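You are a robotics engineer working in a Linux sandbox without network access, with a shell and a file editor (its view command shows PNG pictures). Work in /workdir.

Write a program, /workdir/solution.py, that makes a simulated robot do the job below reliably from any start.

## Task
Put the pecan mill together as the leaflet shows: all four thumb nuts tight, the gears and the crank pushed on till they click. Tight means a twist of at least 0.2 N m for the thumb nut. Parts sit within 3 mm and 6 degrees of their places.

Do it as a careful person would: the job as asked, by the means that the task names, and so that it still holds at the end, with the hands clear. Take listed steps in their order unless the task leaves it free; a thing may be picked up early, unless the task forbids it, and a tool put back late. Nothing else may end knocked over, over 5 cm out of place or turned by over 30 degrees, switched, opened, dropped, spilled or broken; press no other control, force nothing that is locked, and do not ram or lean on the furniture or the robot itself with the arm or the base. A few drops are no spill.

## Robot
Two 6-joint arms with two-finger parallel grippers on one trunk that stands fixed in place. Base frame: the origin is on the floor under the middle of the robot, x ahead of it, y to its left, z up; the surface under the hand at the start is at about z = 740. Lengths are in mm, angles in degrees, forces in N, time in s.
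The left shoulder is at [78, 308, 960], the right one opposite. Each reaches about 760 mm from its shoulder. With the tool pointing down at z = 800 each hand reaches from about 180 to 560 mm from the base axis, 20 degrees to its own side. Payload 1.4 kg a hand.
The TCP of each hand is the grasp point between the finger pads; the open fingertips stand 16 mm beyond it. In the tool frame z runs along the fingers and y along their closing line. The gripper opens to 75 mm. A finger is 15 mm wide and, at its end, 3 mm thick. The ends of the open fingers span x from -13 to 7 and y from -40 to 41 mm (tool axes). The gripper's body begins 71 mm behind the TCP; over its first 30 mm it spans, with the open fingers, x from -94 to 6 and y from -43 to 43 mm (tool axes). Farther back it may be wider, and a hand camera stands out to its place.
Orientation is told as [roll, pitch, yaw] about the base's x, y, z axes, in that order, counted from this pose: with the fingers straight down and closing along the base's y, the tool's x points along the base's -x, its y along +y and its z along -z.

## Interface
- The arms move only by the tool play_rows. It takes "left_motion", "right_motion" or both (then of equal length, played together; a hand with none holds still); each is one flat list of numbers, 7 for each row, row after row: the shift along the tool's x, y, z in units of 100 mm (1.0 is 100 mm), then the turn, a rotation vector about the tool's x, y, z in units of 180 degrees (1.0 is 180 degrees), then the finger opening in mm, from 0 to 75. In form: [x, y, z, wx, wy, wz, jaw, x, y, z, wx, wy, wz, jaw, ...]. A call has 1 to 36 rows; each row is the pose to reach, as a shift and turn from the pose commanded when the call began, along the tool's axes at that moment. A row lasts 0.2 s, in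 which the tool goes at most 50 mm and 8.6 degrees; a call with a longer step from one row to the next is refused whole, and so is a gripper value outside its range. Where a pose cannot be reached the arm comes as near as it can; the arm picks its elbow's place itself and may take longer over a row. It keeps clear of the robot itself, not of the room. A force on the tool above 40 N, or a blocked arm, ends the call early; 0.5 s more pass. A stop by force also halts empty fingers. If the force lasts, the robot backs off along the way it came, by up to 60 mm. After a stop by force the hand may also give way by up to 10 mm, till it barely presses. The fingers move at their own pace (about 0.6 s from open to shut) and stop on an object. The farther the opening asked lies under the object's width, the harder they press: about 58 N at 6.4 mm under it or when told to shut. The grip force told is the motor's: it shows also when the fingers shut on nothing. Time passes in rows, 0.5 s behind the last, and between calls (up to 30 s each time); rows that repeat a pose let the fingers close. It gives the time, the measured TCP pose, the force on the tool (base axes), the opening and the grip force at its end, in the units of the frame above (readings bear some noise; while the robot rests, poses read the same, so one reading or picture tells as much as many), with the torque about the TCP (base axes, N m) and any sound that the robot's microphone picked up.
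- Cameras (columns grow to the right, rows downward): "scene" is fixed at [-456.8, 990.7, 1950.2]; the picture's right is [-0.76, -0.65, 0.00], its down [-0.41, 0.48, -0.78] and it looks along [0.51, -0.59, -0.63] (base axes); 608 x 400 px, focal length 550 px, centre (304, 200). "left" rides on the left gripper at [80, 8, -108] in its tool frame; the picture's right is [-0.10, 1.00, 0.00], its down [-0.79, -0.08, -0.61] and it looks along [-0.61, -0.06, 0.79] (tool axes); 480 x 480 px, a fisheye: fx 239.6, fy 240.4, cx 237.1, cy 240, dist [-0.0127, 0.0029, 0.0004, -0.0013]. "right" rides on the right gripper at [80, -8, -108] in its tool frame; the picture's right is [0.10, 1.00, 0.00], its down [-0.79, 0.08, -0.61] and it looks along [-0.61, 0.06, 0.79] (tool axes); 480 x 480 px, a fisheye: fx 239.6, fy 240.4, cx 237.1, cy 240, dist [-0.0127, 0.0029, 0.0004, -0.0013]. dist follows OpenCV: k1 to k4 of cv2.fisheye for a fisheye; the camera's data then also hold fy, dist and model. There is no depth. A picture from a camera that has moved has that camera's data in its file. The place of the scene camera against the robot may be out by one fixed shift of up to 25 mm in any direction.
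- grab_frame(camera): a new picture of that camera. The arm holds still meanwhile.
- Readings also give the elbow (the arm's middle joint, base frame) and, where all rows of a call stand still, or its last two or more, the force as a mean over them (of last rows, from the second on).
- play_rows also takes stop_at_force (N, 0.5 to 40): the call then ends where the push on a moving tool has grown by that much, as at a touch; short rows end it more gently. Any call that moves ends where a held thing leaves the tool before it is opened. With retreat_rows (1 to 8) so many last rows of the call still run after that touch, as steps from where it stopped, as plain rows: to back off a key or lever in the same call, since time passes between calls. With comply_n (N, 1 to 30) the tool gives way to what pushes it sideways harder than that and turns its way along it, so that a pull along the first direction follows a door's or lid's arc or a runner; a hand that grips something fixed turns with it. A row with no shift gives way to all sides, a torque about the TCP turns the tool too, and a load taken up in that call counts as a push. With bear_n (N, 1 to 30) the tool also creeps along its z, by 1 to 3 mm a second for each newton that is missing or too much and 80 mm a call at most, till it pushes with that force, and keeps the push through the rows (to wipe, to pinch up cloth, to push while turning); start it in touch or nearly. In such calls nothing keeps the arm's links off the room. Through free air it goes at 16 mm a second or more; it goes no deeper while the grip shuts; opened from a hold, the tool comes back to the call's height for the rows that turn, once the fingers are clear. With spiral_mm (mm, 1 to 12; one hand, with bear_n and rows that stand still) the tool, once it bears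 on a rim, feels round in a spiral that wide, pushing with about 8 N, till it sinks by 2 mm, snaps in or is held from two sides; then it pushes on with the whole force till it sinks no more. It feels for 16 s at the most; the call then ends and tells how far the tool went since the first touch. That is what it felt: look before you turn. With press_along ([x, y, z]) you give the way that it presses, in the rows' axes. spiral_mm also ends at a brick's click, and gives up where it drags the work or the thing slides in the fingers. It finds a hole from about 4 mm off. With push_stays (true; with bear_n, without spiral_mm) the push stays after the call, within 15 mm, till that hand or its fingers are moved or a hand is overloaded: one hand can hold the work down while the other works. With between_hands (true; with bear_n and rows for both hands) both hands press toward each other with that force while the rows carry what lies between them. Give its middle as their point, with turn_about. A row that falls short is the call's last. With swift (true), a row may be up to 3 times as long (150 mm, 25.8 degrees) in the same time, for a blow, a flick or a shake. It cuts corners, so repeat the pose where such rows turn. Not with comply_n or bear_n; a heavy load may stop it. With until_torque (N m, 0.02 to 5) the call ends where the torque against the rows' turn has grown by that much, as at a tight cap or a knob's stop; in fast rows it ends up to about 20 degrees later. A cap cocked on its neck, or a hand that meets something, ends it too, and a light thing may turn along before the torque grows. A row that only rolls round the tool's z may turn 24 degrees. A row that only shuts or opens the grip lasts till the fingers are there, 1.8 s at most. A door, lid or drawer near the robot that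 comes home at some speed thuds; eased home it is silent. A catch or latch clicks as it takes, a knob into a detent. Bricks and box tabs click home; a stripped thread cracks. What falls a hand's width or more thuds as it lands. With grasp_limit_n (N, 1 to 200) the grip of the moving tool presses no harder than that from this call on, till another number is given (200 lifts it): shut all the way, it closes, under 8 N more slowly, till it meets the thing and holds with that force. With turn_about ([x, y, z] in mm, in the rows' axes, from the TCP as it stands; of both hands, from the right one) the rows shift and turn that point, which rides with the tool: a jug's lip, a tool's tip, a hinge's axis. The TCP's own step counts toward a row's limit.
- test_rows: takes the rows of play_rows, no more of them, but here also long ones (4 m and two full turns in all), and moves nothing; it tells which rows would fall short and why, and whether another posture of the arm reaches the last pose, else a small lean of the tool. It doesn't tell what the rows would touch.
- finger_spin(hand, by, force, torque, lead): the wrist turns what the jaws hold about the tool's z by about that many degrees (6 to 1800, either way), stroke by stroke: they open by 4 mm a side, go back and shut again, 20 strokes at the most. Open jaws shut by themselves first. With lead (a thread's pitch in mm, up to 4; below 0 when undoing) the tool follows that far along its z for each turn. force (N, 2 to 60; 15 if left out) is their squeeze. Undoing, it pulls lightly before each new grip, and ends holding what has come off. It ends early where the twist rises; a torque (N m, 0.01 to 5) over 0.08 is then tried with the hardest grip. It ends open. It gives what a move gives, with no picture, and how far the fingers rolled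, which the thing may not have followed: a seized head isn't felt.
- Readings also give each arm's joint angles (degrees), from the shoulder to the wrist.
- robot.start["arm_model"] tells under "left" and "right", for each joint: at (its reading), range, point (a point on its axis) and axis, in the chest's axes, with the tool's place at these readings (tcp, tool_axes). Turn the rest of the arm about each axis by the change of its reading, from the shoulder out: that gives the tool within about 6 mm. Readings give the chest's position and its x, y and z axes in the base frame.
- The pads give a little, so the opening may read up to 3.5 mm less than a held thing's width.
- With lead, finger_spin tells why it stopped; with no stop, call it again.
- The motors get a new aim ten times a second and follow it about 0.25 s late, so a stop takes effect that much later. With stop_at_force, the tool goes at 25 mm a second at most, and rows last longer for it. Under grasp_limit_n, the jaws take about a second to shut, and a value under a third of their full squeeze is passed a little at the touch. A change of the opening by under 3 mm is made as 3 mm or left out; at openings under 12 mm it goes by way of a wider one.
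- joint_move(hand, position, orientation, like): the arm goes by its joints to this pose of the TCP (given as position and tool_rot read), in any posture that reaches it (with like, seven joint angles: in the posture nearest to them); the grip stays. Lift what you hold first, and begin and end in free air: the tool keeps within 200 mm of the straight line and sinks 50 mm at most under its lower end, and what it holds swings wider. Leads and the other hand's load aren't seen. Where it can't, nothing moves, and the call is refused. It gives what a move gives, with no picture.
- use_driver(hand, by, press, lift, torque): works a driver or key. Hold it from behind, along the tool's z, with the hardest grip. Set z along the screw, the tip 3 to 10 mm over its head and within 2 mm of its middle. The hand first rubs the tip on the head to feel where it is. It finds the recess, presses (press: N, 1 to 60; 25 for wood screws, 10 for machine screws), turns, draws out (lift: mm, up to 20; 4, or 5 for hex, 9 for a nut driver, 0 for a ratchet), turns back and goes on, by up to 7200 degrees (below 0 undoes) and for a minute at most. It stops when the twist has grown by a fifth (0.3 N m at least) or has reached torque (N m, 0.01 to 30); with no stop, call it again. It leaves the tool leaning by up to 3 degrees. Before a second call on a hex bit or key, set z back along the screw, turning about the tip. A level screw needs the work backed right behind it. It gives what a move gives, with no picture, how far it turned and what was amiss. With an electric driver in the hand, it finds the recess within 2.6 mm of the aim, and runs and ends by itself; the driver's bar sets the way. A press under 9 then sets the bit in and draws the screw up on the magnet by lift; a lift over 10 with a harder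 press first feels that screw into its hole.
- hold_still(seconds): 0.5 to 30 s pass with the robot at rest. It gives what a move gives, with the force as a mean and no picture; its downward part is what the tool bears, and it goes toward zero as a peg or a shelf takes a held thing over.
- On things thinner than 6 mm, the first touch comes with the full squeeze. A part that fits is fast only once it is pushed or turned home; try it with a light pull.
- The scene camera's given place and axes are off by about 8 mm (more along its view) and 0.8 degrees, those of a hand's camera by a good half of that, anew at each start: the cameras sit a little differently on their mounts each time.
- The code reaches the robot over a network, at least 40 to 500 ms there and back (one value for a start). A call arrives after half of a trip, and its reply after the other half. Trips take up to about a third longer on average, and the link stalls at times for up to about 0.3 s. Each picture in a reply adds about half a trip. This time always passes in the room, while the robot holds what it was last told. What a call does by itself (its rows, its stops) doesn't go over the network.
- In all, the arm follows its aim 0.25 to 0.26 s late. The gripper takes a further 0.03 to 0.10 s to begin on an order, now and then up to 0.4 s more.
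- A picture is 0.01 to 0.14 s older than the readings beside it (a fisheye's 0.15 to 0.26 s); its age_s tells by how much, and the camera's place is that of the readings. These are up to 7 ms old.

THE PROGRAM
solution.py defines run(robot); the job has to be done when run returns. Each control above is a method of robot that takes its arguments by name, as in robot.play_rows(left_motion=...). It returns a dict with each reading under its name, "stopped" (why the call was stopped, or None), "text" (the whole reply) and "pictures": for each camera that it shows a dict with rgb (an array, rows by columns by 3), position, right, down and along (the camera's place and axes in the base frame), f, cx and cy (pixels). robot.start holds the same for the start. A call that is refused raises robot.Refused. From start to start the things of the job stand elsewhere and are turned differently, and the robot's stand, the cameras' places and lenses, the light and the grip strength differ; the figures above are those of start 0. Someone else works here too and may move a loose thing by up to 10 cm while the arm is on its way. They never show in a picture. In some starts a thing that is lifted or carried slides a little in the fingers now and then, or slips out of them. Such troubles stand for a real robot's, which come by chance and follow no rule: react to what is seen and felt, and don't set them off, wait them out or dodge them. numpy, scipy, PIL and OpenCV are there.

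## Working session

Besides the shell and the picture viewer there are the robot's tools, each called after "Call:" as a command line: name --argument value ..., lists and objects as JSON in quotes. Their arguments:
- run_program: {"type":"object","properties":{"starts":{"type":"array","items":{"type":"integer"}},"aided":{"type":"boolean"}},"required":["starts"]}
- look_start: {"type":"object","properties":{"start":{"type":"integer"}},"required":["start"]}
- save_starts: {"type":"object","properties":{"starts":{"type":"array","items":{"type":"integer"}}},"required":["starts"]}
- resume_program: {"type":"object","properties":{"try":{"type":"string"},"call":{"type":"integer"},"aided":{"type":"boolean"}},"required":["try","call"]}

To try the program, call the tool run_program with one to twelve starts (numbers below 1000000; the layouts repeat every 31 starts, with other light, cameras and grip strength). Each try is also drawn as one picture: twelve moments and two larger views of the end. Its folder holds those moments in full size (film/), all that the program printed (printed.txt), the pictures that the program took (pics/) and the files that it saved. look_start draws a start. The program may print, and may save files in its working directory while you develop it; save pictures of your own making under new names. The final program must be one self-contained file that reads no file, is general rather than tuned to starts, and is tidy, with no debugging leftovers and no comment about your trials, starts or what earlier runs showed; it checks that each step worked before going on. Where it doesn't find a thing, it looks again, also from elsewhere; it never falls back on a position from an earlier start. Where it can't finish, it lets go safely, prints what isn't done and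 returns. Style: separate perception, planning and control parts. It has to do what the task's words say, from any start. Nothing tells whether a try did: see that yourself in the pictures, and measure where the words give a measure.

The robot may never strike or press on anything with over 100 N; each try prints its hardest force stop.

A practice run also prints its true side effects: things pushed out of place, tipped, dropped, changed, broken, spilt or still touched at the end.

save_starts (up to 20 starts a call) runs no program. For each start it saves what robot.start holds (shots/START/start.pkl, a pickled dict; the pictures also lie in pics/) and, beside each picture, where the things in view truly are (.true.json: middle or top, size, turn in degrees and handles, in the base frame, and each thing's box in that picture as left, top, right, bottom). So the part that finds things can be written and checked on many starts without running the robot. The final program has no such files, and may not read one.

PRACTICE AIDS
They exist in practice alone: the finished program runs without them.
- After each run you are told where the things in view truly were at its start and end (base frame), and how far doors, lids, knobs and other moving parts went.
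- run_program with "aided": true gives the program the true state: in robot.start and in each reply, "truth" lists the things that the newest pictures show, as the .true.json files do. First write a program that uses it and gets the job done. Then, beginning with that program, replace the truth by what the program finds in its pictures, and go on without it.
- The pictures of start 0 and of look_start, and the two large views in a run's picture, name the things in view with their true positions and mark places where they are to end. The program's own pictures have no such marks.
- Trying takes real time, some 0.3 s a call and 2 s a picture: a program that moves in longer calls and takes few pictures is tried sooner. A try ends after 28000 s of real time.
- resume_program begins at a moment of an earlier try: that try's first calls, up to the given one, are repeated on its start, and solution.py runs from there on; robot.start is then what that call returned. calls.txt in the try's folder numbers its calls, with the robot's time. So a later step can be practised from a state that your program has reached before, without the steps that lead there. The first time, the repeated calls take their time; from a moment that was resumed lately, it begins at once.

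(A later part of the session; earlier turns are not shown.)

View /workdir/v/a.png

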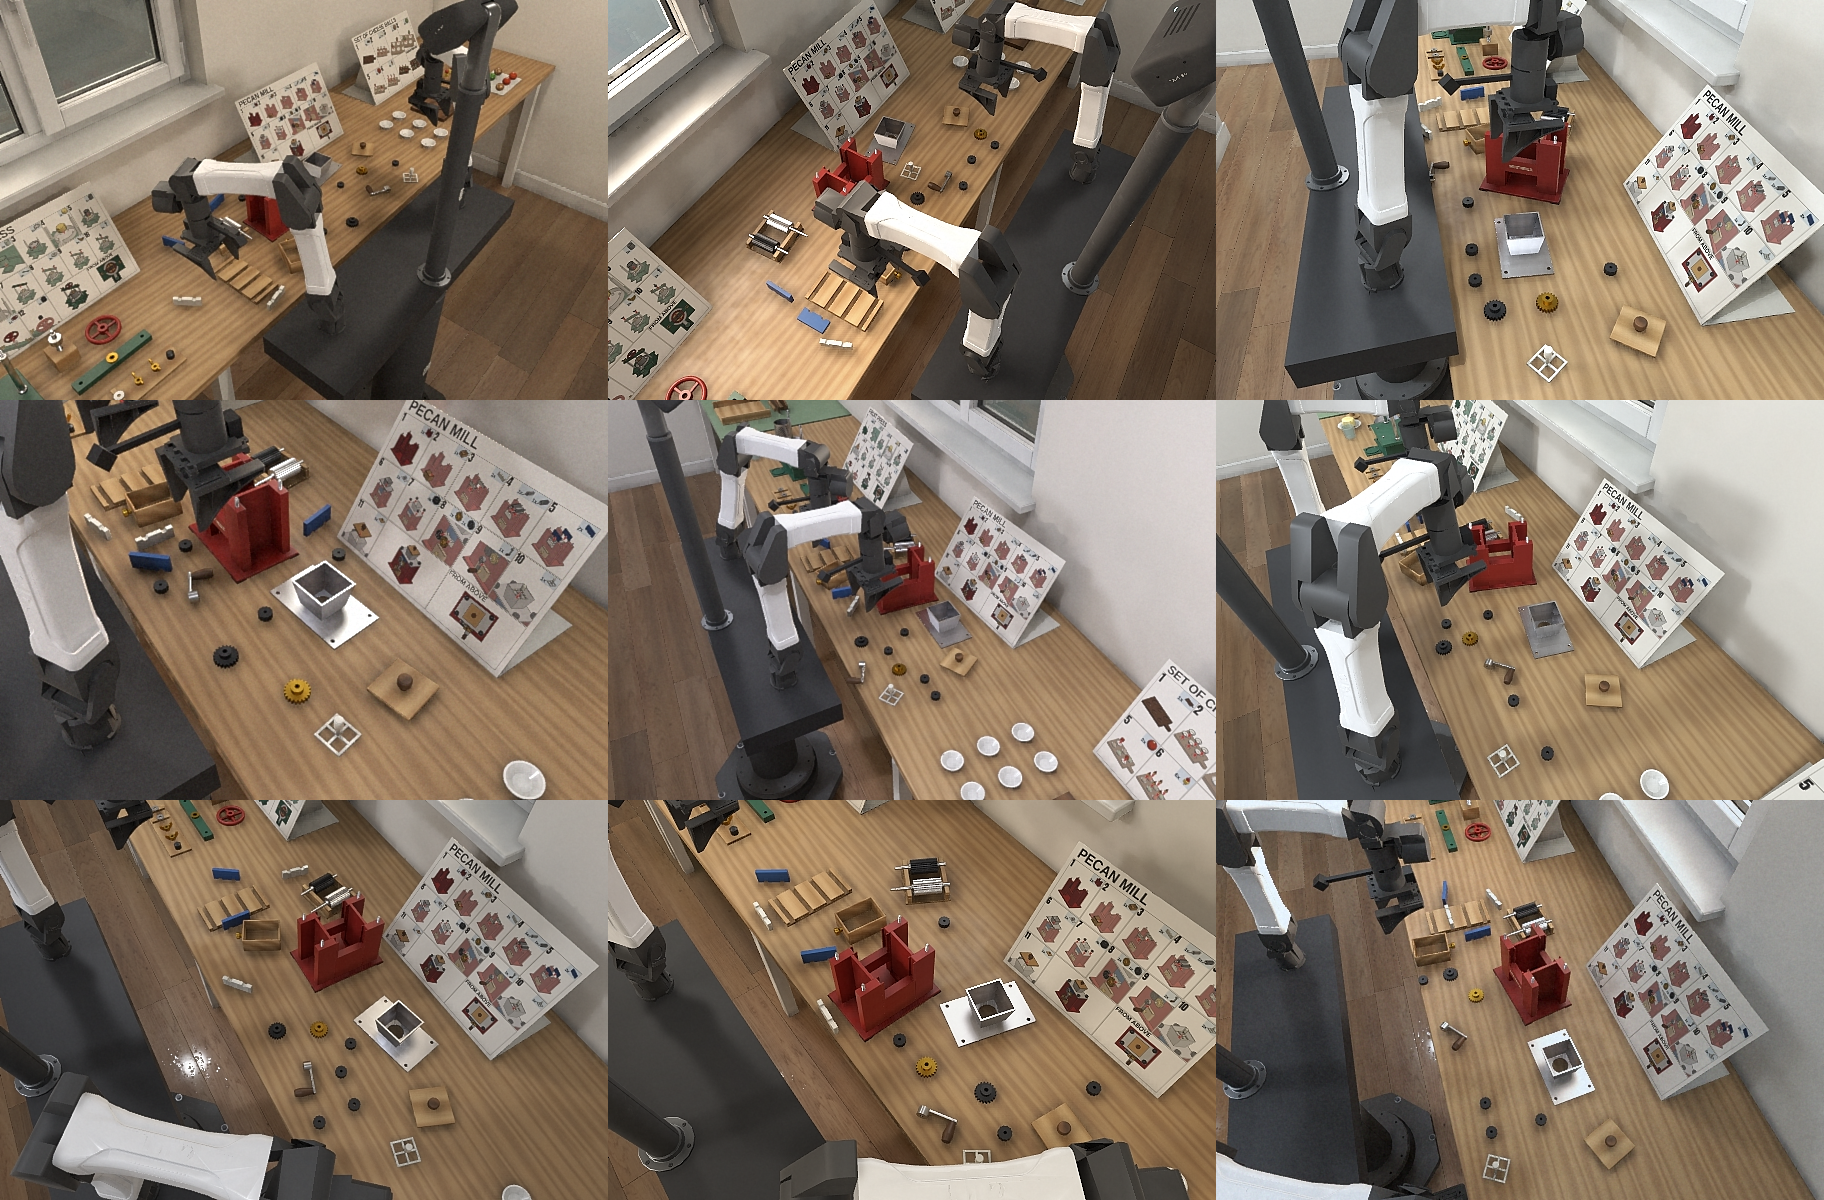

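View /workdir/v/b.png

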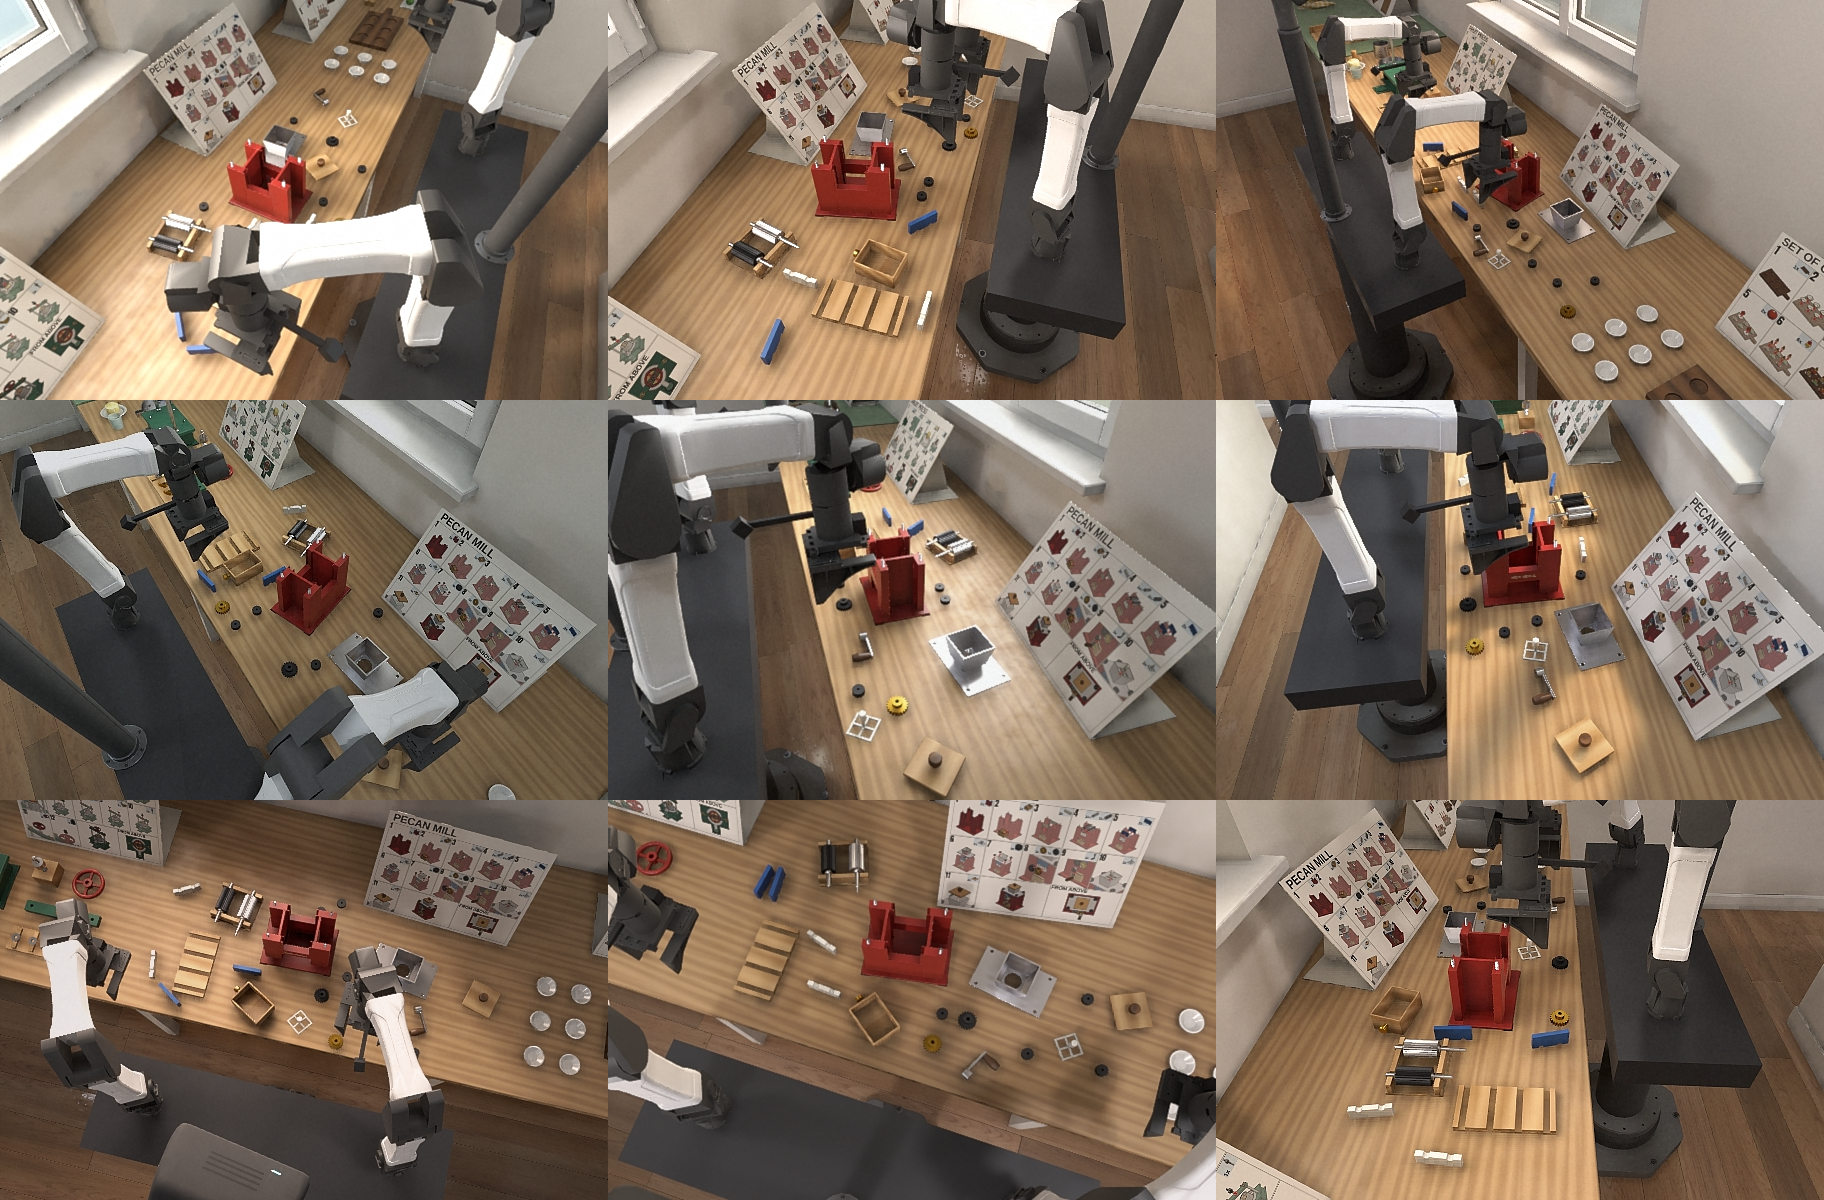

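```bash
cd /workdir; cat > loc.py <<'E'
import pickle,numpy as np,cv2
s=pickle.load(open('shots/14/start.pkl','rb'))
p=s['pictures']['scene']
def ray(u,v):
    d=p['along']+p['right']*(u-p['cx'])/p['f']+p['down']*(v-p['cy'])/p['f']; return d/np.linalg.norm(d)
print(p['position'])
im=cv2.resize(p['rgb'][:,:,::-1],None,fx=3,fy=3,interpolation=cv2.INTER_CUBIC); cv2.imwrite('v/a.png',im)
print(s['text'])
E
python3 loc.py
```

```text
[ 288.5 -866.2 1547.3]
time: 0.0
left_position: [305.2, 387.9, 1008.0]
left_tool_rot: [0.5, 0.3, 0.2]
left_force: [0.1, 1.3, 0.0]
left_wrist_torque: [0.01, 0.0, 0.0]
left_grip_width: 75.0
left_gripper_force: 0.0
left_joint angles: [-16.7, 7.0, 0.0, 90.9, 82.4, 90.5, -16.5]
left_elbow: [110.0, 315.0, 1221.9]
right_position: [280.8, -273.6, 1008.4]
right_tool_rot: [0.3, 0.6, 0.0]
right_force: [-1.0, -0.3, -0.4]
right_wrist_torque: [0.0, 0.0, 0.0]
right_grip_width: 75.0
right_gripper_force: 0.1
right_joint angles: [5.5, -0.6, 0.0, 98.8, 82.3, 89.7, 5.4]
right_elbow: [77.0, -297.9, 1223.9]
chest position: [0.1, -0.2, 960.0]
chest axes: [[1.0, -0.0002, 0.0], [0.0002, 1.0, 0.0], [0.0, 0.0, 1.0]]
```

View /workdir/v/a.png

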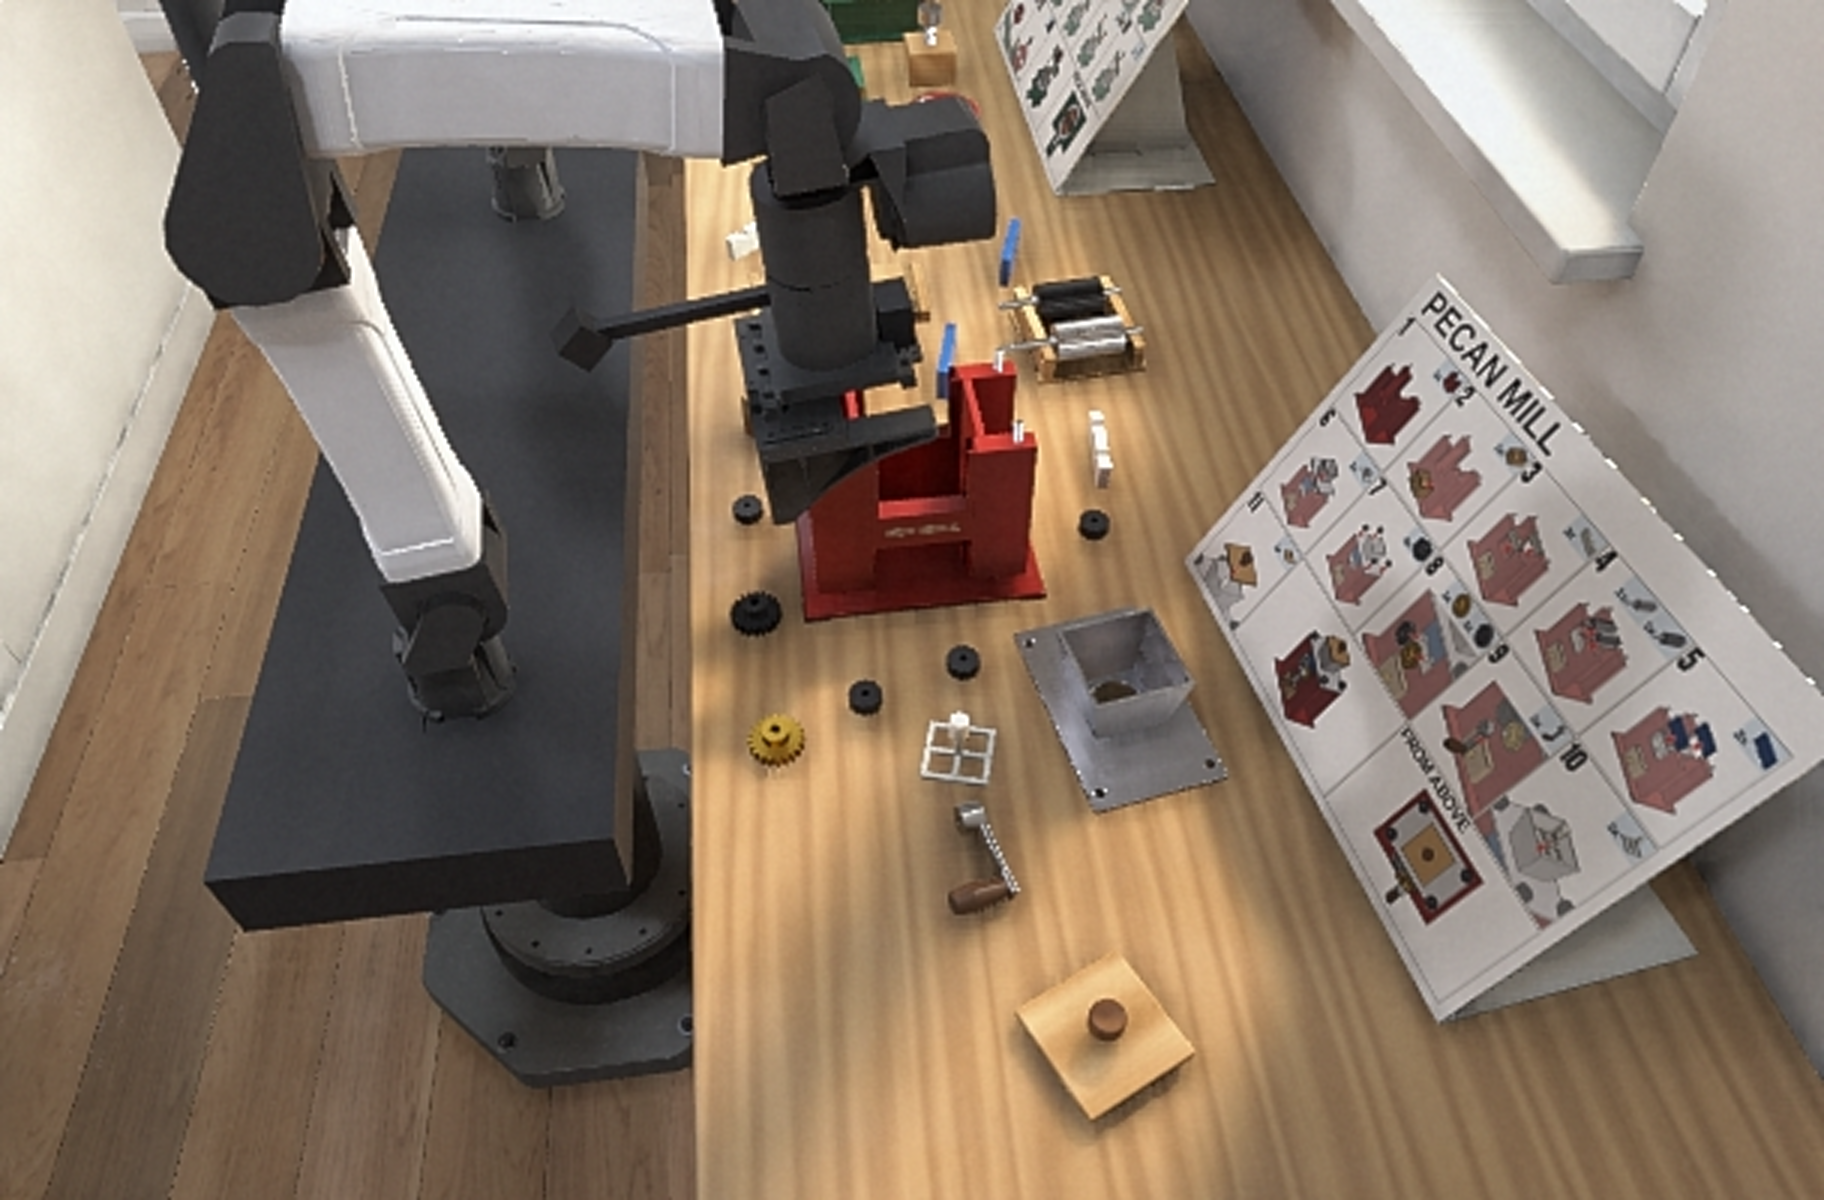

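```bash
cd /workdir; cat >> loc.py <<'E'
def onz(u,v,z):
    d=ray((u+.5)/3-.5,(v+.5)/3-.5); return p['position']+d*(z-p['position'][2])/d[2]
A=onz(1187,562,740);B=onz(1442,1020,740);print(A,B,np.linalg.norm(A-B))
# top-left corner: perpendicular to AB
e=(B-A)/np.linalg.norm(B-A)
d=ray(1438/3,275/3); t=np.dot(A-p['position'],e)/np.dot(d,e); C=p['position']+t*d; print(C,np.linalg.norm(C-A))
E
python3 loc.py | tail -2
cat > solution.py <<'E'
import numpy as np, pickle, time
from scipy.spatial.transform import Rotation as Ro
R0=np.diag([-1.,1,-1])
def rot(rpy): return Ro.from_euler('xyz',rpy,degrees=True).as_matrix()@R0
def run(robot):
    print([a for a in dir(robot) if not a.startswith('__')])
    t=time.time()
    r=robot.play_rows(right_motion=[0,0,-0.1,0,0,0,75]*3)
    print(time.time()-t,r['text'],list(r),list(r['pictures']))
    t=time.time()
    r=robot.grab_frame(camera='right')
    print(time.time()-t,r['text'],list(r),list(r['pictures']))
    t=time.time()
    r=robot.test_rows(right_motion=[0,0,-0.1,0,0,0,75, -5,0,0,0,0,0,75])
    print(time.time()-t,r['text'],list(r))
    t=time.time()
    r=robot.hold_still(seconds=0.5)
    print(time.time()-t,r['text'],list(r))
    t=time.time()
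    r=robot.joint_move(hand='right',position=[480,-250,950],orientation=[0,-50,0])
    print(time.time()-t,r['text'],list(r))
    r=robot.grab_frame(camera='right')
    print(r.get('truth'))
E
```

```text
[ 613.5910251  -135.76016044  740.        ] [ 671.90246983 -555.12168173  740.        ] 423.3961621541063
[ 764.85390542 -114.7273364  1002.08645499] 303.33504337376417
```

Call:
run_program --starts '[14]' --aided true

```text
start 14: the program ran to its end; ended at 5 s after 6 calls; force stops 0; side effects: none; picture: runs/004_start14/film.png
truly, at the start (base frame, mm): mill frame middle [389.0, -102.0, 824.0], turned 0.0 degrees; catch box middle [314.0, 87.0, 762.0], turned 137.0 degrees; white bearing middle [275.0, 386.0, 752.0], turned 41.0 degrees; blue bearing middle [543.0, 308.0, 757.0], turned -108.0 degrees; white bearing middle [571.0, -7.0, 752.0], turned -96.0 degrees; blue bearing middle [450.0, 133.0, 757.0], turned -105.0 degrees; black roller middle [575.0, 202.0, 769.0], turned -85.0 degrees; silver roller middle [572.0, 134.0, 769.0], turned -85.0 degrees; hopper middle [523.0, -287.0, 770.0], turned -80.0 degrees; finger guard middle [395.0, -318.0, 762.0], turned 74.0 degrees; hopper lid middle [454.0, -546.0, 758.0], turned 24.0 degrees; black gear middle [251.0, -162.0, 750.0], turned 6.0 degrees; brass gear middle [261.0, -291.0, 750.0], turned 62.0 degrees; crank middle [386.0, -412.0, 751.0], turned -19.0 degrees; thumb nut middle [545.0, -101.0, 748.0], turned 103.0 degrees; thumb nut middle [331.0, -264.0, 748.0], turned -176.0 degrees
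truly, at the end (base frame, mm): mill frame middle [389.0, -102.0, 824.0], turned 0.0 degrees; catch box middle [314.0, 87.0, 762.0], turned 137.0 degrees; white bearing middle [275.0, 386.0, 752.0], turned 41.0 degrees; blue bearing middle [543.0, 308.0, 757.0], turned -108.0 degrees; white bearing middle [571.0, -7.0, 752.0], turned -96.0 degrees; blue bearing middle [450.0, 133.0, 757.0], turned -105.0 degrees; black roller middle [575.0, 202.0, 769.0], turned -85.0 degrees; silver roller middle [572.0, 134.0, 769.0], turned -85.0 degrees; hopper middle [523.0, -287.0, 770.0], turned -80.0 degrees; finger guard middle [395.0, -318.0, 762.0], turned 74.0 degrees; hopper lid middle [454.0, -546.0, 758.0], turned 24.0 degrees; black gear middle [251.0, -162.0, 750.0], turned 6.0 degrees; brass gear middle [261.0, -291.0, 750.0], turned 62.0 degrees; crank middle [386.0, -412.0, 751.0], turned -19.0 degrees; thumb nut middle [545.0, -101.0, 748.0], turned 103.0 degrees; thumb nut middle [331.0, -264.0, 748.0], turned -176.0 degrees
'left_joint angles', 'left_elbow', 'right_position', 'right_tool_rot', 'right_force', 'right_wrist_torque', 'right_grip_width', 'right_gripper_force', 'right_joint angles', 'right_elbow', 'chest position', 'chest axes', 'truth', 'pictures']
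[{'name': 'mill frame', 'centre': [389.0, -102.0, 824.0], 'size': [202.0, 142.0, 169.0], 'yaw': 0.0, 'tilt': 0, 'foot_top_z': [740.0, 909.0]}, {'name': 'catch box', 'centre': [314.0, 87.0, 762.0], 'size': [71.0, 116.0, 44.0], 'yaw': 137.0, 'tilt': 0, 'foot_top_z': [740.0, 784.0]}, {'name': 'white bearing', 'centre': [275.0, 386.0, 752.0], 'size': [78.0, 10.0, 25.0], 'yaw': 41.0, 'tilt': 0, 'foot_top_z': [740.0, 765.0]}, {'name': 'blue bearing', 'centre': [543.0, 308.0, 757.0], 'size': [78.0, 10.0, 34.0], 'yaw': -108.0, 'tilt': 0, 'foot_top_z': [740.0, 775.0]}, {'name': 'white bearing', 'centre': [571.0, -7.0, 752.0], 'size': [78.0, 10.0, 25.0], 'yaw': -96.0, 'tilt': 0, 'foot_top_z': [740.0, 765.0]}, {'name': 'blue bearing', 'centre': [450.0, 133.0, 757.0], 'size': [78.0, 10.0, 34.0], 'yaw': -105.0, 'tilt': 0, 'foot_top_z': [740.0, 775.0]}, {'name': 'black roller', 'centre': [575.0, 202.0, 769.0], 'size': [36.0, 36.0, 126.0], 'yaw': -85.0, 'tilt': 90, 'foot_top_z': [748.0, 789.0]}, {'name': 'silver roller', 'centre': [572.0, 134.0, 769.0], 'size': [36.0, 36.0, 143.0], 'yaw': -85.0, 'tilt': 90, 'foot_top_z': [748.0, 789.0]}, {'name': 'hopper', 'centre': [523.0, -287.0, 770.0], 'size': [176.0, 106.0, 60.0], 'yaw': -80.0, 'tilt': 0, 'foot_top_z': [740.0, 800.0]}, {'name': 'finger guard', 'centre': [395.0, -318.0, 762.0], 'size': [50.0, 50.0, 45.0], 'yaw': 74.0, 'tilt': 0, 'foot_top_z': [740.0, 785.0]}, {'name': 'hopper lid', 'centre': [454.0, -546.0, 758.0], 'size': [82.0, 82.0, 36.0], 'yaw': 24.0, 'tilt': 0, 'foot_top_z': [740.0, 776.0]}, {'name': 'black gear', 'centre': [251.0, -162.0, 750.0], 'size': [39.0, 39.0, 20.0], 'yaw': 6.0, 'tilt': 0, 'foot_top_z': [740.0, 760.0]}, {'name': 'brass gear', 'centre': [261.0, -291.0, 750.0], 'size': [39.0, 39.0, 20.0], 'yaw': 62.0, 'tilt':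 0, 'foot_top_z': [740.0, 760.0]}, {'name': 'crank', 'centre': [386.0, -412.0, 751.0], 'size': [22.0, 79.0, 46.0], 'yaw': -19.0, 'tilt': 85, 'foot_top_z': [736.0, 767.0]}, {'name': 'thumb nut', 'centre': [545.0, -101.0, 748.0], 'size': [27.0, 27.0, 17.0], 'yaw': 103.0, 'tilt': 0, 'foot_top_z': [740.0, 757.0]}, {'name': 'thumb nut', 'centre': [331.0, -264.0, 748.0], 'size': [27.0, 27.0, 17.0], 'yaw': -176.0, 'tilt': 0, 'foot_top_z': [740.0, 757.0]}]
```

```bash
cd /workdir; ls -R runs/004_start14; cat runs/004_start14/calls.txt; cut -c1-600 runs/004_start14/printed.txt
```

```text
runs/004_start14:
calls.txt
film
film.png
pics
printed.txt
solution.py

runs/004_start14/film:
00_0s.png
01_0s.png
02_0s.png
03_0s.png
04_0s.png
05_0s.png
06_5s.png
07_5s.png
08_5s.png
09_5s.png
10_5s.png
11_5s.png

runs/004_start14/pics:
000_left.json
000_left.png
000_right.json
000_right.png
000_scene.json
000_scene.png
002_right.json
002_right.png
006_right.json
006_right.png
1 1.2 s play_rows
2 1.4 s grab_frame
3 1.7 s test_rows
4 2.9 s hold_still
5 4.2 s joint_move
6 4.4 s grab_frame
['Refused', '_answer', '_n', 'start']
0.6533222198486328 time: 1.2
left_position: [305.1, 387.9, 1008.0]
left_tool_rot: [0.5, 0.4, 0.1]
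left_force: [-0.1, 0.1, 0.0]
left_mean force: [-0.2, -0.15, 0.17]
left_wrist_torque: [-0.03, 0.02, 0.02]
left_grip_width: 75.0
left_gripper_force: 0.1
left_joint angles: [-16.6, 7.0, 0.0, 90.9, 82.4, 90.6, -16.5]
left_elbow: [110.0, 315.0, 1221.9]
right_position: [280.5, -274.2, 1017.3]
right_tool_rot: [0.3, 0.5, 0.0]
right_force: [-0.8, 0.3, -0.5]
right_mean force: [-1.45, 0.05, -0.74]
right_wrist_torque: [0.0, 0.01, 0.02]
right_grip_width: 75.0
right_gripper_force: 0.1
right_joint angles: [5.4, -0.6, 0.0, 96.8, 84.3, 89.7, 5.4]
right_elbow: [77.0, -297.9, 1223.9]
right joints allow a turn about the tool's z of: [120.0, -130.0]
chest position: [0.1, -0.2, 960.0]
chest axes: [[1.0, 0.0, 0.0], [0.0, 1.0, 0.0], [0.0, 0.0, 1.0]] ['stopped', 'text', 'time', 'left_position', 'left_tool_rot', 'left_force', 'left_mean force', 'left_wrist_torque', 'left_grip_width', 'left_gripper_force', 'left_joint angles', 'left_elbow', 'right_position', 'right_tool_rot', 'right_force', 'right_mean force', 'right_wrist_torque', 'right_grip_width', 'right_gripper_force', 'right_joint angles', 'right_elbow', "right joints allow a turn about the tool's z of", 'chest position', 'chest axes', 'truth', 'pictures'] []
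0.6305868625640869 taken ['stopped', 'text', 'taken', 'truth', 'pictures'] ['right']
0.20975065231323242 right hand would fall short: row 2 (row 2: joint 4 at its end (1 is at the shoulder); short by 433.0 mm and 0.0 degrees; no clear posture reaches the last pose from here) ['stopped', 'text', 'right hand would fall short', 'truth', 'pictures']
0.5322763919830322 time: 2.9
left_position: [305.1, 387.9, 1008.0]
left_tool_rot: [0.5, 0.4, 0.1]
left_force: [-0.3, 0.1, -0.2]
left_mean force: [-0.08, 0.03, -0.02]
left_wrist_torque: [-0.02, 0.01, -0.01]
left_grip_width: 75.0
left_gripper_force: 0.0
left_joint angles: [-16.6, 7.0, 0.0, 90.9, 82.4, 90.6, -16.5]
left_elbow: [110.0, 315.0, 1221.9]
right_position: [280.5, -274.2, 1017.3]
right_tool_rot: [0.3, 0.5, 0.0]
right_force: [-0.5, 0.0, -1.7]
right_mean force: [-0.87, 0.14, -0.37]
right_wrist_torque: [0.03, 0.03, -0.02]
right_grip_width: 75.0
right_gripper_force: 0.0
right_joint angles: [5.4, -0.6, 0.0, 96.7, 84.3, 89.7, 5.4]
right_elbow: [77.0, -297.9, 1223.9]
chest position: [0.1, -0.2, 960.0]
chest axes: [[1.0, 0.0, 0.0], [0.0, 1.0, 0.0], [0.0, 0.0, 1.0]] ['stopped', 'text', 'time', 'left_position', 'left_tool_rot', 'left_force', 'left_mean force', 'left_wrist_torque', 'left_grip_width', 'left_gripper_force', 'left_joint angles', 'left_elbow', 'right_position', 'right_tool_rot', 'right_force', 'right_mean force', 'right_wrist_torque', 'right_grip_width', 'right_gripper_force', 'right_joint angles', 'right_elbow', 'chest position', 'chest axes', 'truth', 'pictures']
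0.6722190380096436 time: 4.2
left_position: [305.2, 387.8, 1008.0]
left_tool_rot: [0.5, 0.4, 0.1]
left_force: [-0.1, 0.1, 0.0]
left_wrist_torque: [0.0, -0.01, -0.03]
left_grip_width: 75.0
left_gripper_force: 0.1
left_joint angles: [-16.6, 7.0, 0.0, 90.9, 82.4, 90.6, -16.5]
left_elbow: [110.0, 315.0, 1221.9]
right_position: [481.8, -250.7, 956.7]
right_tool_rot: [0.5, -50.4, -0.4]
right_force: [1.5, -0.3, 1.5]
right_wrist_torque: [0.01, 0.05, 0.0]
right_grip_width: 75.0
right_gripper_force: 0.1
right_joint angles: [8.6, 2.0, 0.0, 120.3, 7.6, 96.4, 5.8]
right_elbow: [89.1, -296.0, 1224.3]
chest position: [0.1, -0.2, 960.0]
chest axes: [[1.0, 0.0, 0.0], [0.0, 1.0, 0.0], [0.0, 0.0, 1.0]] ['stopped', 'text', 'time', 'left_position', 'left_tool_rot', 'left_force', 'left_wrist_torque', 'left_grip_width', 'left_gripper_force', 'left_joint angles', 'left_elbow', 'right_position', 'right_tool_rot', 'right_force', 'right_wrist_torque', 'right_grip_width', 'right_gripper_force', 'right_joint angles', 'right_elbow', 'chest position', 'chest axes', 'truth', 'pictures']
[{'name': 'mill frame', 'centre': [389.0, -102.0, 824.0], 'size': [202.0, 142.0, 169.0], 'yaw': 0.0, 'tilt': 0, 'foot_top_z': [740.0, 909.0]}, {'name': 'catch box', 'centre': [314.0, 87.0, 762.0], 'size': [71.0, 116.0, 44.0], 'yaw': 137.0, 'tilt': 0, 'foot_top_z': [740.0, 784.0]}, {'name': 'white bearing', 'centre': [275.0, 386.0, 752.0], 'size': [78.0, 10.0, 25.0], 'yaw': 41.0, 'tilt': 0, 'foot_top_z': [740.0, 765.0]}, {'name': 'blue bearing', 'centre': [543.0, 308.0, 757.0], 'size': [78.0, 10.0, 34.0], 'yaw': -108.0, 'tilt': 0, 'foot_top_z': [740.0, 775.0]}, {'name': 'white bearing', 'centre
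```

View /workdir/runs/004_start14/film.png

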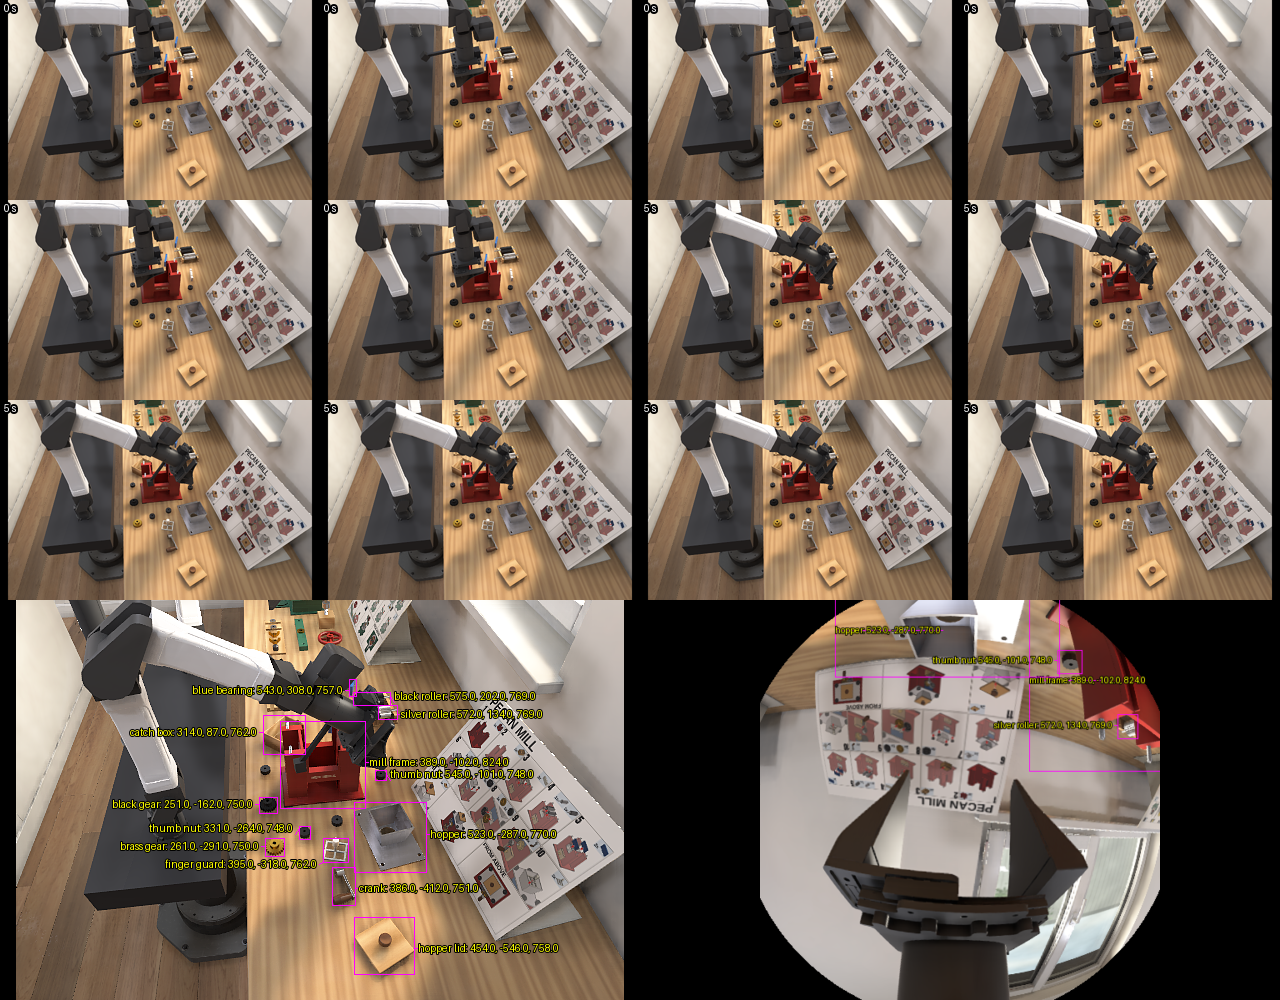

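```bash
cd /workdir; cat > tab2.py <<'E'
import json,pickle,sys,collections
import numpy as np
for s in range(31):
    th=json.load(open(f'shots/{s}/pics/000_scene.true.json'))['things']
    out=[]
    for t in th:
        c=np.array(t['centre'][:2]); dl=np.linalg.norm(c-[60,300]); dr=np.linalg.norm(c-[60,-300])
        if t['name']=='mill frame': out.append(f"F({c[0]:.0f},{c[1]:.0f},y{t['yaw']:.0f} L{dl:.0f} R{dr:.0f})")
        elif min(dl,dr)>560 or min(dl,dr)<200 or (t['tilt']==90 and 'bear' in t['name']) or (t['name']=='crank' and t['tilt']<80) or ('bear' in t['name'] and t['foot_top_z'][0]>741): out.append(f"{t['name'].replace(' ','_')}:{min(dl,dr):.0f}/t{t['tilt']}z{t['foot_top_z'][0]:.0f}")
    print(s,' '.join(out))
s=pickle.load(open('shots/3/start.pkl','rb'));print(s['arm_model'])
E
python3 tab2.py
```

```text
0 F(518,-6,y-93 L551 R544) blue_bearing:692/t0z740 blue_bearing:610/t0z740 thumb_nut:679/t0z740
1 F(615,24,y90 L620 R643) blue_bearing:425/t90z740 black_roller:640/t90z748 silver_roller:644/t90z748 hopper:578/t0z740
2 F(400,46,y-29 L424 R485) white_bearing:115/t0z740 black_gear:184/t0z740
3 F(455,20,y-90 L484 R508) white_bearing:190/t0z740 blue_bearing:608/t0z740 black_roller:569/t90z748 silver_roller:583/t90z748
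4 F(531,-6,y175 L562 R555) black_roller:590/t90z748 silver_roller:569/t90z748
5 F(513,154,y161 L476 R641) white_bearing:248/t0z746 white_bearing:626/t0z740
6 F(667,28,y178 L665 R690) white_bearing:662/t0z740 black_roller:688/t90z748 silver_roller:696/t90z748 hopper:617/t0z740 hopper_lid:585/t0z740
7 F(440,85,y-179 L437 R541) black_roller:654/t90z748 silver_roller:613/t90z748 hopper:567/t0z740 thumb_nut:618/t0z740 thumb_nut:576/t0z740
8 F(640,110,y-81 L610 R710) white_bearing:588/t0z740 white_bearing:435/t0z746 black_roller:637/t90z748 silver_roller:632/t90z748 hopper:598/t0z740 hopper_lid:613/t0z740
9 F(534,10,y-1 L556 R566) black_roller:625/t90z748 silver_roller:632/t90z748 thumb_nut:650/t0z740
10 F(515,170,y11 L473 R654) black_roller:629/t90z748 silver_roller:595/t90z748
11 F(526,-18,y-75 L564 R545)
12 F(521,165,y-161 L480 R655) white_bearing:651/t0z740 black_roller:563/t90z748 silver_roller:577/t90z748 crank:308/t0z740 thumb_nut:650/t0z740
13 F(503,101,y-92 L486 R598) blue_bearing:615/t0z740 white_bearing:391/t0z746 blue_bearing:577/t0z740 black_roller:659/t90z748 silver_roller:675/t90z748 thumb_nut:608/t0z740
14 F(389,-102,y0 L519 R384) white_bearing:589/t0z740
15 F(571,47,y-88 L570 R618) white_bearing:609/t0z740 black_roller:579/t90z748 silver_roller:568/t90z748 thumb_nut:711/t0z740
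16 F(526,61,y100 L524 R589) black_roller:614/t90z748 silver_roller:633/t90z748
17 F(420,161,y-93 L386 R585) white_bearing:568/t0z740 crank:196/t85z736
18 F(438,116,y-88 L420 R562) white_bearing:183/t0z740 blue_bearing:579/t0z740
19 F(539,117,y-92 L513 R635) white_bearing:572/t0z740 blue_bearing:686/t0z740 black_roller:630/t90z748 silver_roller:628/t90z748 hopper:562/t0z740 hopper_lid:578/t0z740
20 F(420,42,y-83 L443 R497) brass_gear:192/t0z740 thumb_nut:599/t0z740
21 F(320,100,y2 L328 R477)
22 F(481,148,y5 L448 R615) blue_bearing:731/t0z740 black_roller:663/t90z748 silver_roller:631/t90z748 hopper:693/t0z740 thumb_nut:606/t0z740 thumb_nut:702/t0z740
23 F(447,0,y-99 L490 R490) black_roller:634/t90z748 silver_roller:607/t90z748 thumb_nut:571/t0z740
24 F(572,85,y-7 L555 R641) blue_bearing:567/t0z740 black_roller:643/t90z748 silver_roller:626/t90z748 hopper:574/t0z740
25 F(433,32,y-75 L459 R499) hopper:609/t0z740 black_gear:622/t0z740
26 F(655,102,y177 L627 R718) blue_bearing:660/t0z740 blue_bearing:731/t0z740 black_roller:567/t90z748 silver_roller:569/t90z748 thumb_nut:601/t0z740
27 F(448,64,y-91 L454 R532) blue_bearing:603/t0z740 blue_bearing:603/t0z740
28 F(454,3,y-91 L493 R497) white_bearing:223/t0z746 blue_bearing:610/t0z740 brass_gear:187/t0z740
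29 F(465,106,y-93 L449 R573) white_bearing:302/t0z746 black_roller:564/t90z748 thumb_nut:616/t0z740
30 F(539,85,y-76 L525 R615) blue_bearing:382/t0z746
{'left': {'at': [40.44, 9.57, 0.0, 87.78, 82.36, 89.46, 40.21], 'range': [[-148.0, 173.0], [-88.0, 118.0], [0.0, 0.0], [2.0, 175.0], [-88.0, 88.0], [2.0, 178.0], [-118.0, 118.0]], 'point': [[60.0, 300.0, -40.9], [75.2, 287.0, 0.0], [75.2, 287.0, 0.0], [108.6, 258.5, 260.3], [299.4, 95.9, 288.5], [329.7, 70.1, 214.7], [299.6, 95.3, 179.2]], 'axis': [[0.0, 0.0, -1.0], [0.6487, 0.761, 0.0], [0.0, 0.0, 0.0], [0.6487, 0.761, 0.0], [0.6487, 0.761, 0.0], [0.761, -0.6487, 0.005], [0.0023, 0.0104, 0.9999]], 'slides': [False, False, False, False, False, False, False], 'tcp': [255.3, 94.1, 48.3], 'tool_axes': [[-1.0, 0.0041, 0.0022], [0.004, 0.9999, -0.0104], [-0.0023, -0.0104, -0.9999]]}, 'right': {'at': [26.86, 8.79, 0.0, 88.81, 82.27, 90.2, 26.71], 'range': [[-148.0, 173.0], [-88.0, 118.0], [0.0, 0.0], [2.0, 175.0], [-88.0, 88.0], [2.0, 178.0], [-118.0, 118.0]], 'point': [[60.0, -300.0, -40.9], [77.8, -290.9, 0.0], [77.8, -290.9, 0.0], [113.8, -272.7, 260.9], [337.6, -159.4, 288.0], [373.0, -141.5, 214.1], [337.8, -159.4, 178.7]], 'axis': [[0.0, 0.0, 1.0], [-0.4519, 0.8921, 0.0], [0.0, 0.0, 0.0], [-0.4519, 0.8921, 0.0], [-0.4519, 0.8921, 0.0], [-0.8921, -0.4519, -0.0023], [0.0036, -0.002, -1.0]], 'slides': [False, False, False, False, False, False, False], 'tcp': [294.3, -159.8, 47.5], 'tool_axes': [[-1.0, -0.0026, -0.0035], [-0.0026, 1.0, -0.002], [0.0036, -0.002, -1.0]]}}
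```

```bash
cd /workdir; mkdir -p dev; cat > dev/base.py <<'E'
import numpy as np, pickle, time
from scipy.spatial.transform import Rotation as Ro
R0=np.diag([-1.,1,-1])
def rot(rpy): return Ro.from_euler('xyz',rpy,degrees=True).as_matrix()@R0
def rpy(R): return Ro.from_matrix(R@R0).as_euler('xyz',degrees=True)
def rv(v): return Ro.from_rotvec(np.radians(v)).as_matrix()
def unit(v): v=np.asarray(v,float); return v/np.linalg.norm(v)
LIM=np.array([[-148,173],[-88,118],[2,175],[-88,88],[2,178],[-118,118]],float)
SIDE={'left':1,'right':-1}
def ik(hand,p,R):
    s=SIDE[hand]
    W=np.asarray(p)-166*R[:,2]-44*R[:,0]-[60,300*s,960]
    a=np.arctan2(W[1],W[0]); r=np.array([np.cos(a),np.sin(a),0]); n=np.array([-r[1],r[0],0]); z=R[:,2]
    phi=np.arctan2(z@r,z[2]); 
    if phi<-np.pi/2+0.01 or phi<0: phi+=2*np.pi
    b=np.arcsin(np.clip(z@n,-1,1))
    u=W@r-20-74*np.sin(phi); v=W[2]-74*np.cos(phi)
    L1,L2=264,252.24
    c=(u*u+v*v-L1*L1-L2*L2)/(2*L1*L2)
    if abs(c)>1: return None
    e=np.arccos(c); q1=np.arctan2(u,v)-np.arctan2(L2*np.sin(e),L1+L2*np.cos(e))
    q3=e+np.radians(13.76); q4=phi-q1-q3
    x0=r*np.cos(phi)-np.array([0,0,1])*np.sin(phi)
    roll=np.arctan2(np.cross(x0,R[:,0])@z,x0@R[:,0])
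    return np.degrees([-s*a,q1,q3,q4,np.pi/2+s*b,-s*roll])
def margin(q): return -99 if q is None else float(np.min(np.minimum(q-LIM[:,0],LIM[:,1]-q)))
class Arm:
    def __init__(s,robot,hand):
        s.robot,s.hand=robot,hand; s.r=robot.start; s.p,s.R=s.read(); s.jaw=75; s.log=[]
    def read(s): return np.array(s.r[s.hand+'_position']),rot(s.r[s.hand+'_tool_rot'])
    def joints(s): return np.delete(s.r[s.hand+'_joint angles'],2)
    def rows(s,poses,**kw):
        flat=[]
        for p,R,j in poses: flat+=list(s.R.T@(p-s.p)/100)+list(Ro.from_matrix(s.R.T@R).as_rotvec()/np.pi)+[j]
        s.r=s.robot.play_rows(**{s.hand+'_motion':[float(x) for x in flat]},**kw)
        s.p,s.R,s.jaw=poses[-1]
        if s.r['stopped']: print('stopped',s.r['stopped']); s.p,s.R=s.read()
        return s.r
    def move(s,p=None,R=None,jaw=None,step=40,hold=0,**kw):
        p=s.p if p is None else np.array(p,float); R=s.R if R is None else R; jaw=s.jaw if jaw is None else jaw
        w=Ro.from_matrix(s.R.T@R).as_rotvec()
        n=int(max(1,np.ceil(np.linalg.norm(p-s.p)/step),np.ceil(np.degrees(np.linalg.norm(w))/8)))
        P=[(s.p+(p-s.p)*k/n,s.R@Ro.from_rotvec(w*k/n).as_matrix(),jaw) for k in range(1,n+1)]
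        P+=[P[-1]]*hold
        for i in range(0,len(P),36):
            r=s.rows(P[i:i+36],**kw)
            if r['stopped']: break
        return r
    def shot(s,tag=''):
        r=s.robot.grab_frame(camera=s.hand); pic=r['pictures'][s.hand]
        s.log.append(dict(tag=tag,hand=s.hand,pic=pic,read=s.read(),cmd=(s.p,s.R),q=s.joints(),truth=r.get('truth'),jaw=s.r[s.hand+'_grip_width']))
        return pic
CAM=np.array([80,0,-108.])
E
cat > dev/t1.py <<'E'
import sys; sys.path.insert(0,'dev')
from base import *
for st in (0,3,14):
    s=pickle.load(open(f'shots/{st}/start.pkl','rb'))
    for h in SIDE:
        print(ik(h,s[h+'_position'],rot(s[h+'_tool_rot'])).round(1),s[h+'_joint angles'])
print(ik('right',[481.8,-250.7,956.7],rot([0.5,-50.4,-0.4])),[8.6, 2.0, 0.0, 120.3, 7.6, 96.4, 5.8])
E
python3 dev/t1.py
```

```text
[-24.7   6.   92.7  81.2  90.3 -24.8] [-24.7, 6.0, 0.0, 92.7, 81.3, 90.3, -24.8]
[-41.3   4.   94.5  81.   90.2 -41.1] [-41.3, 4.0, 0.0, 94.3, 81.1, 90.2, -41.1]
[40.5  9.5 87.9 82.2 89.5 40.3] [40.4, 9.6, 0.0, 87.8, 82.4, 89.5, 40.2]
[26.8  8.8 88.9 82.2 90.2 26.7] [26.9, 8.8, 0.0, 88.8, 82.3, 90.2, 26.7]
[-16.6   7.   91.   82.2  90.6 -16.4] [-16.7, 7.0, 0.0, 90.9, 82.4, 90.5, -16.5]
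[ 5.5 -0.6 98.9 82.3 89.6  5.5] [5.5, -0.6, 0.0, 98.8, 82.3, 89.7, 5.4]
[  8.57562084   2.07785223 120.16168079   7.65717036  96.40679267
   5.74332638] [8.6, 2.0, 0.0, 120.3, 7.6, 96.4, 5.8]
```

```bash
cd /workdir; cat dev/base.py > solution.py; cat >> solution.py <<'E'
def run(robot):
    a=Arm(robot,'right')
    A=np.array([613.6,-135.8,740]);B=np.array([671.9,-555.1,740]);C=np.array([764.9,-114.7,1002])
    e=unit(B-A);u=unit(C-A);n=np.cross(e,u)
    if n[0]>0:n=-n
    for row,h,pit,cols in ((0,222,-58,[.5,1.5,2.5,3.5,4.5]),(1,135,-58,[4.5,3.5,2.5,1.5,.5]),(2,50,-48,[.5,2,3.7])):
        for c in cols:
            P=A+e*(8+c*81.5)+u*h
            R=rot([0,pit,8])
            d=R@np.array([-np.sin(np.radians(12)),0,np.cos(np.radians(12))])
            cam=P-d*(152 if row<2 else 165)
            p=cam-R@np.array([80,-8,-108.])
            tip=p+16*R[:,2]
            print(row,c,margin(ik('right',p,R)),(tip-A)@n,cam.round())
            a.move(p,R)
            a.shot()
    pickle.dump(a.log,open('log.pkl','wb'))
E
```

```text
(no output)
```

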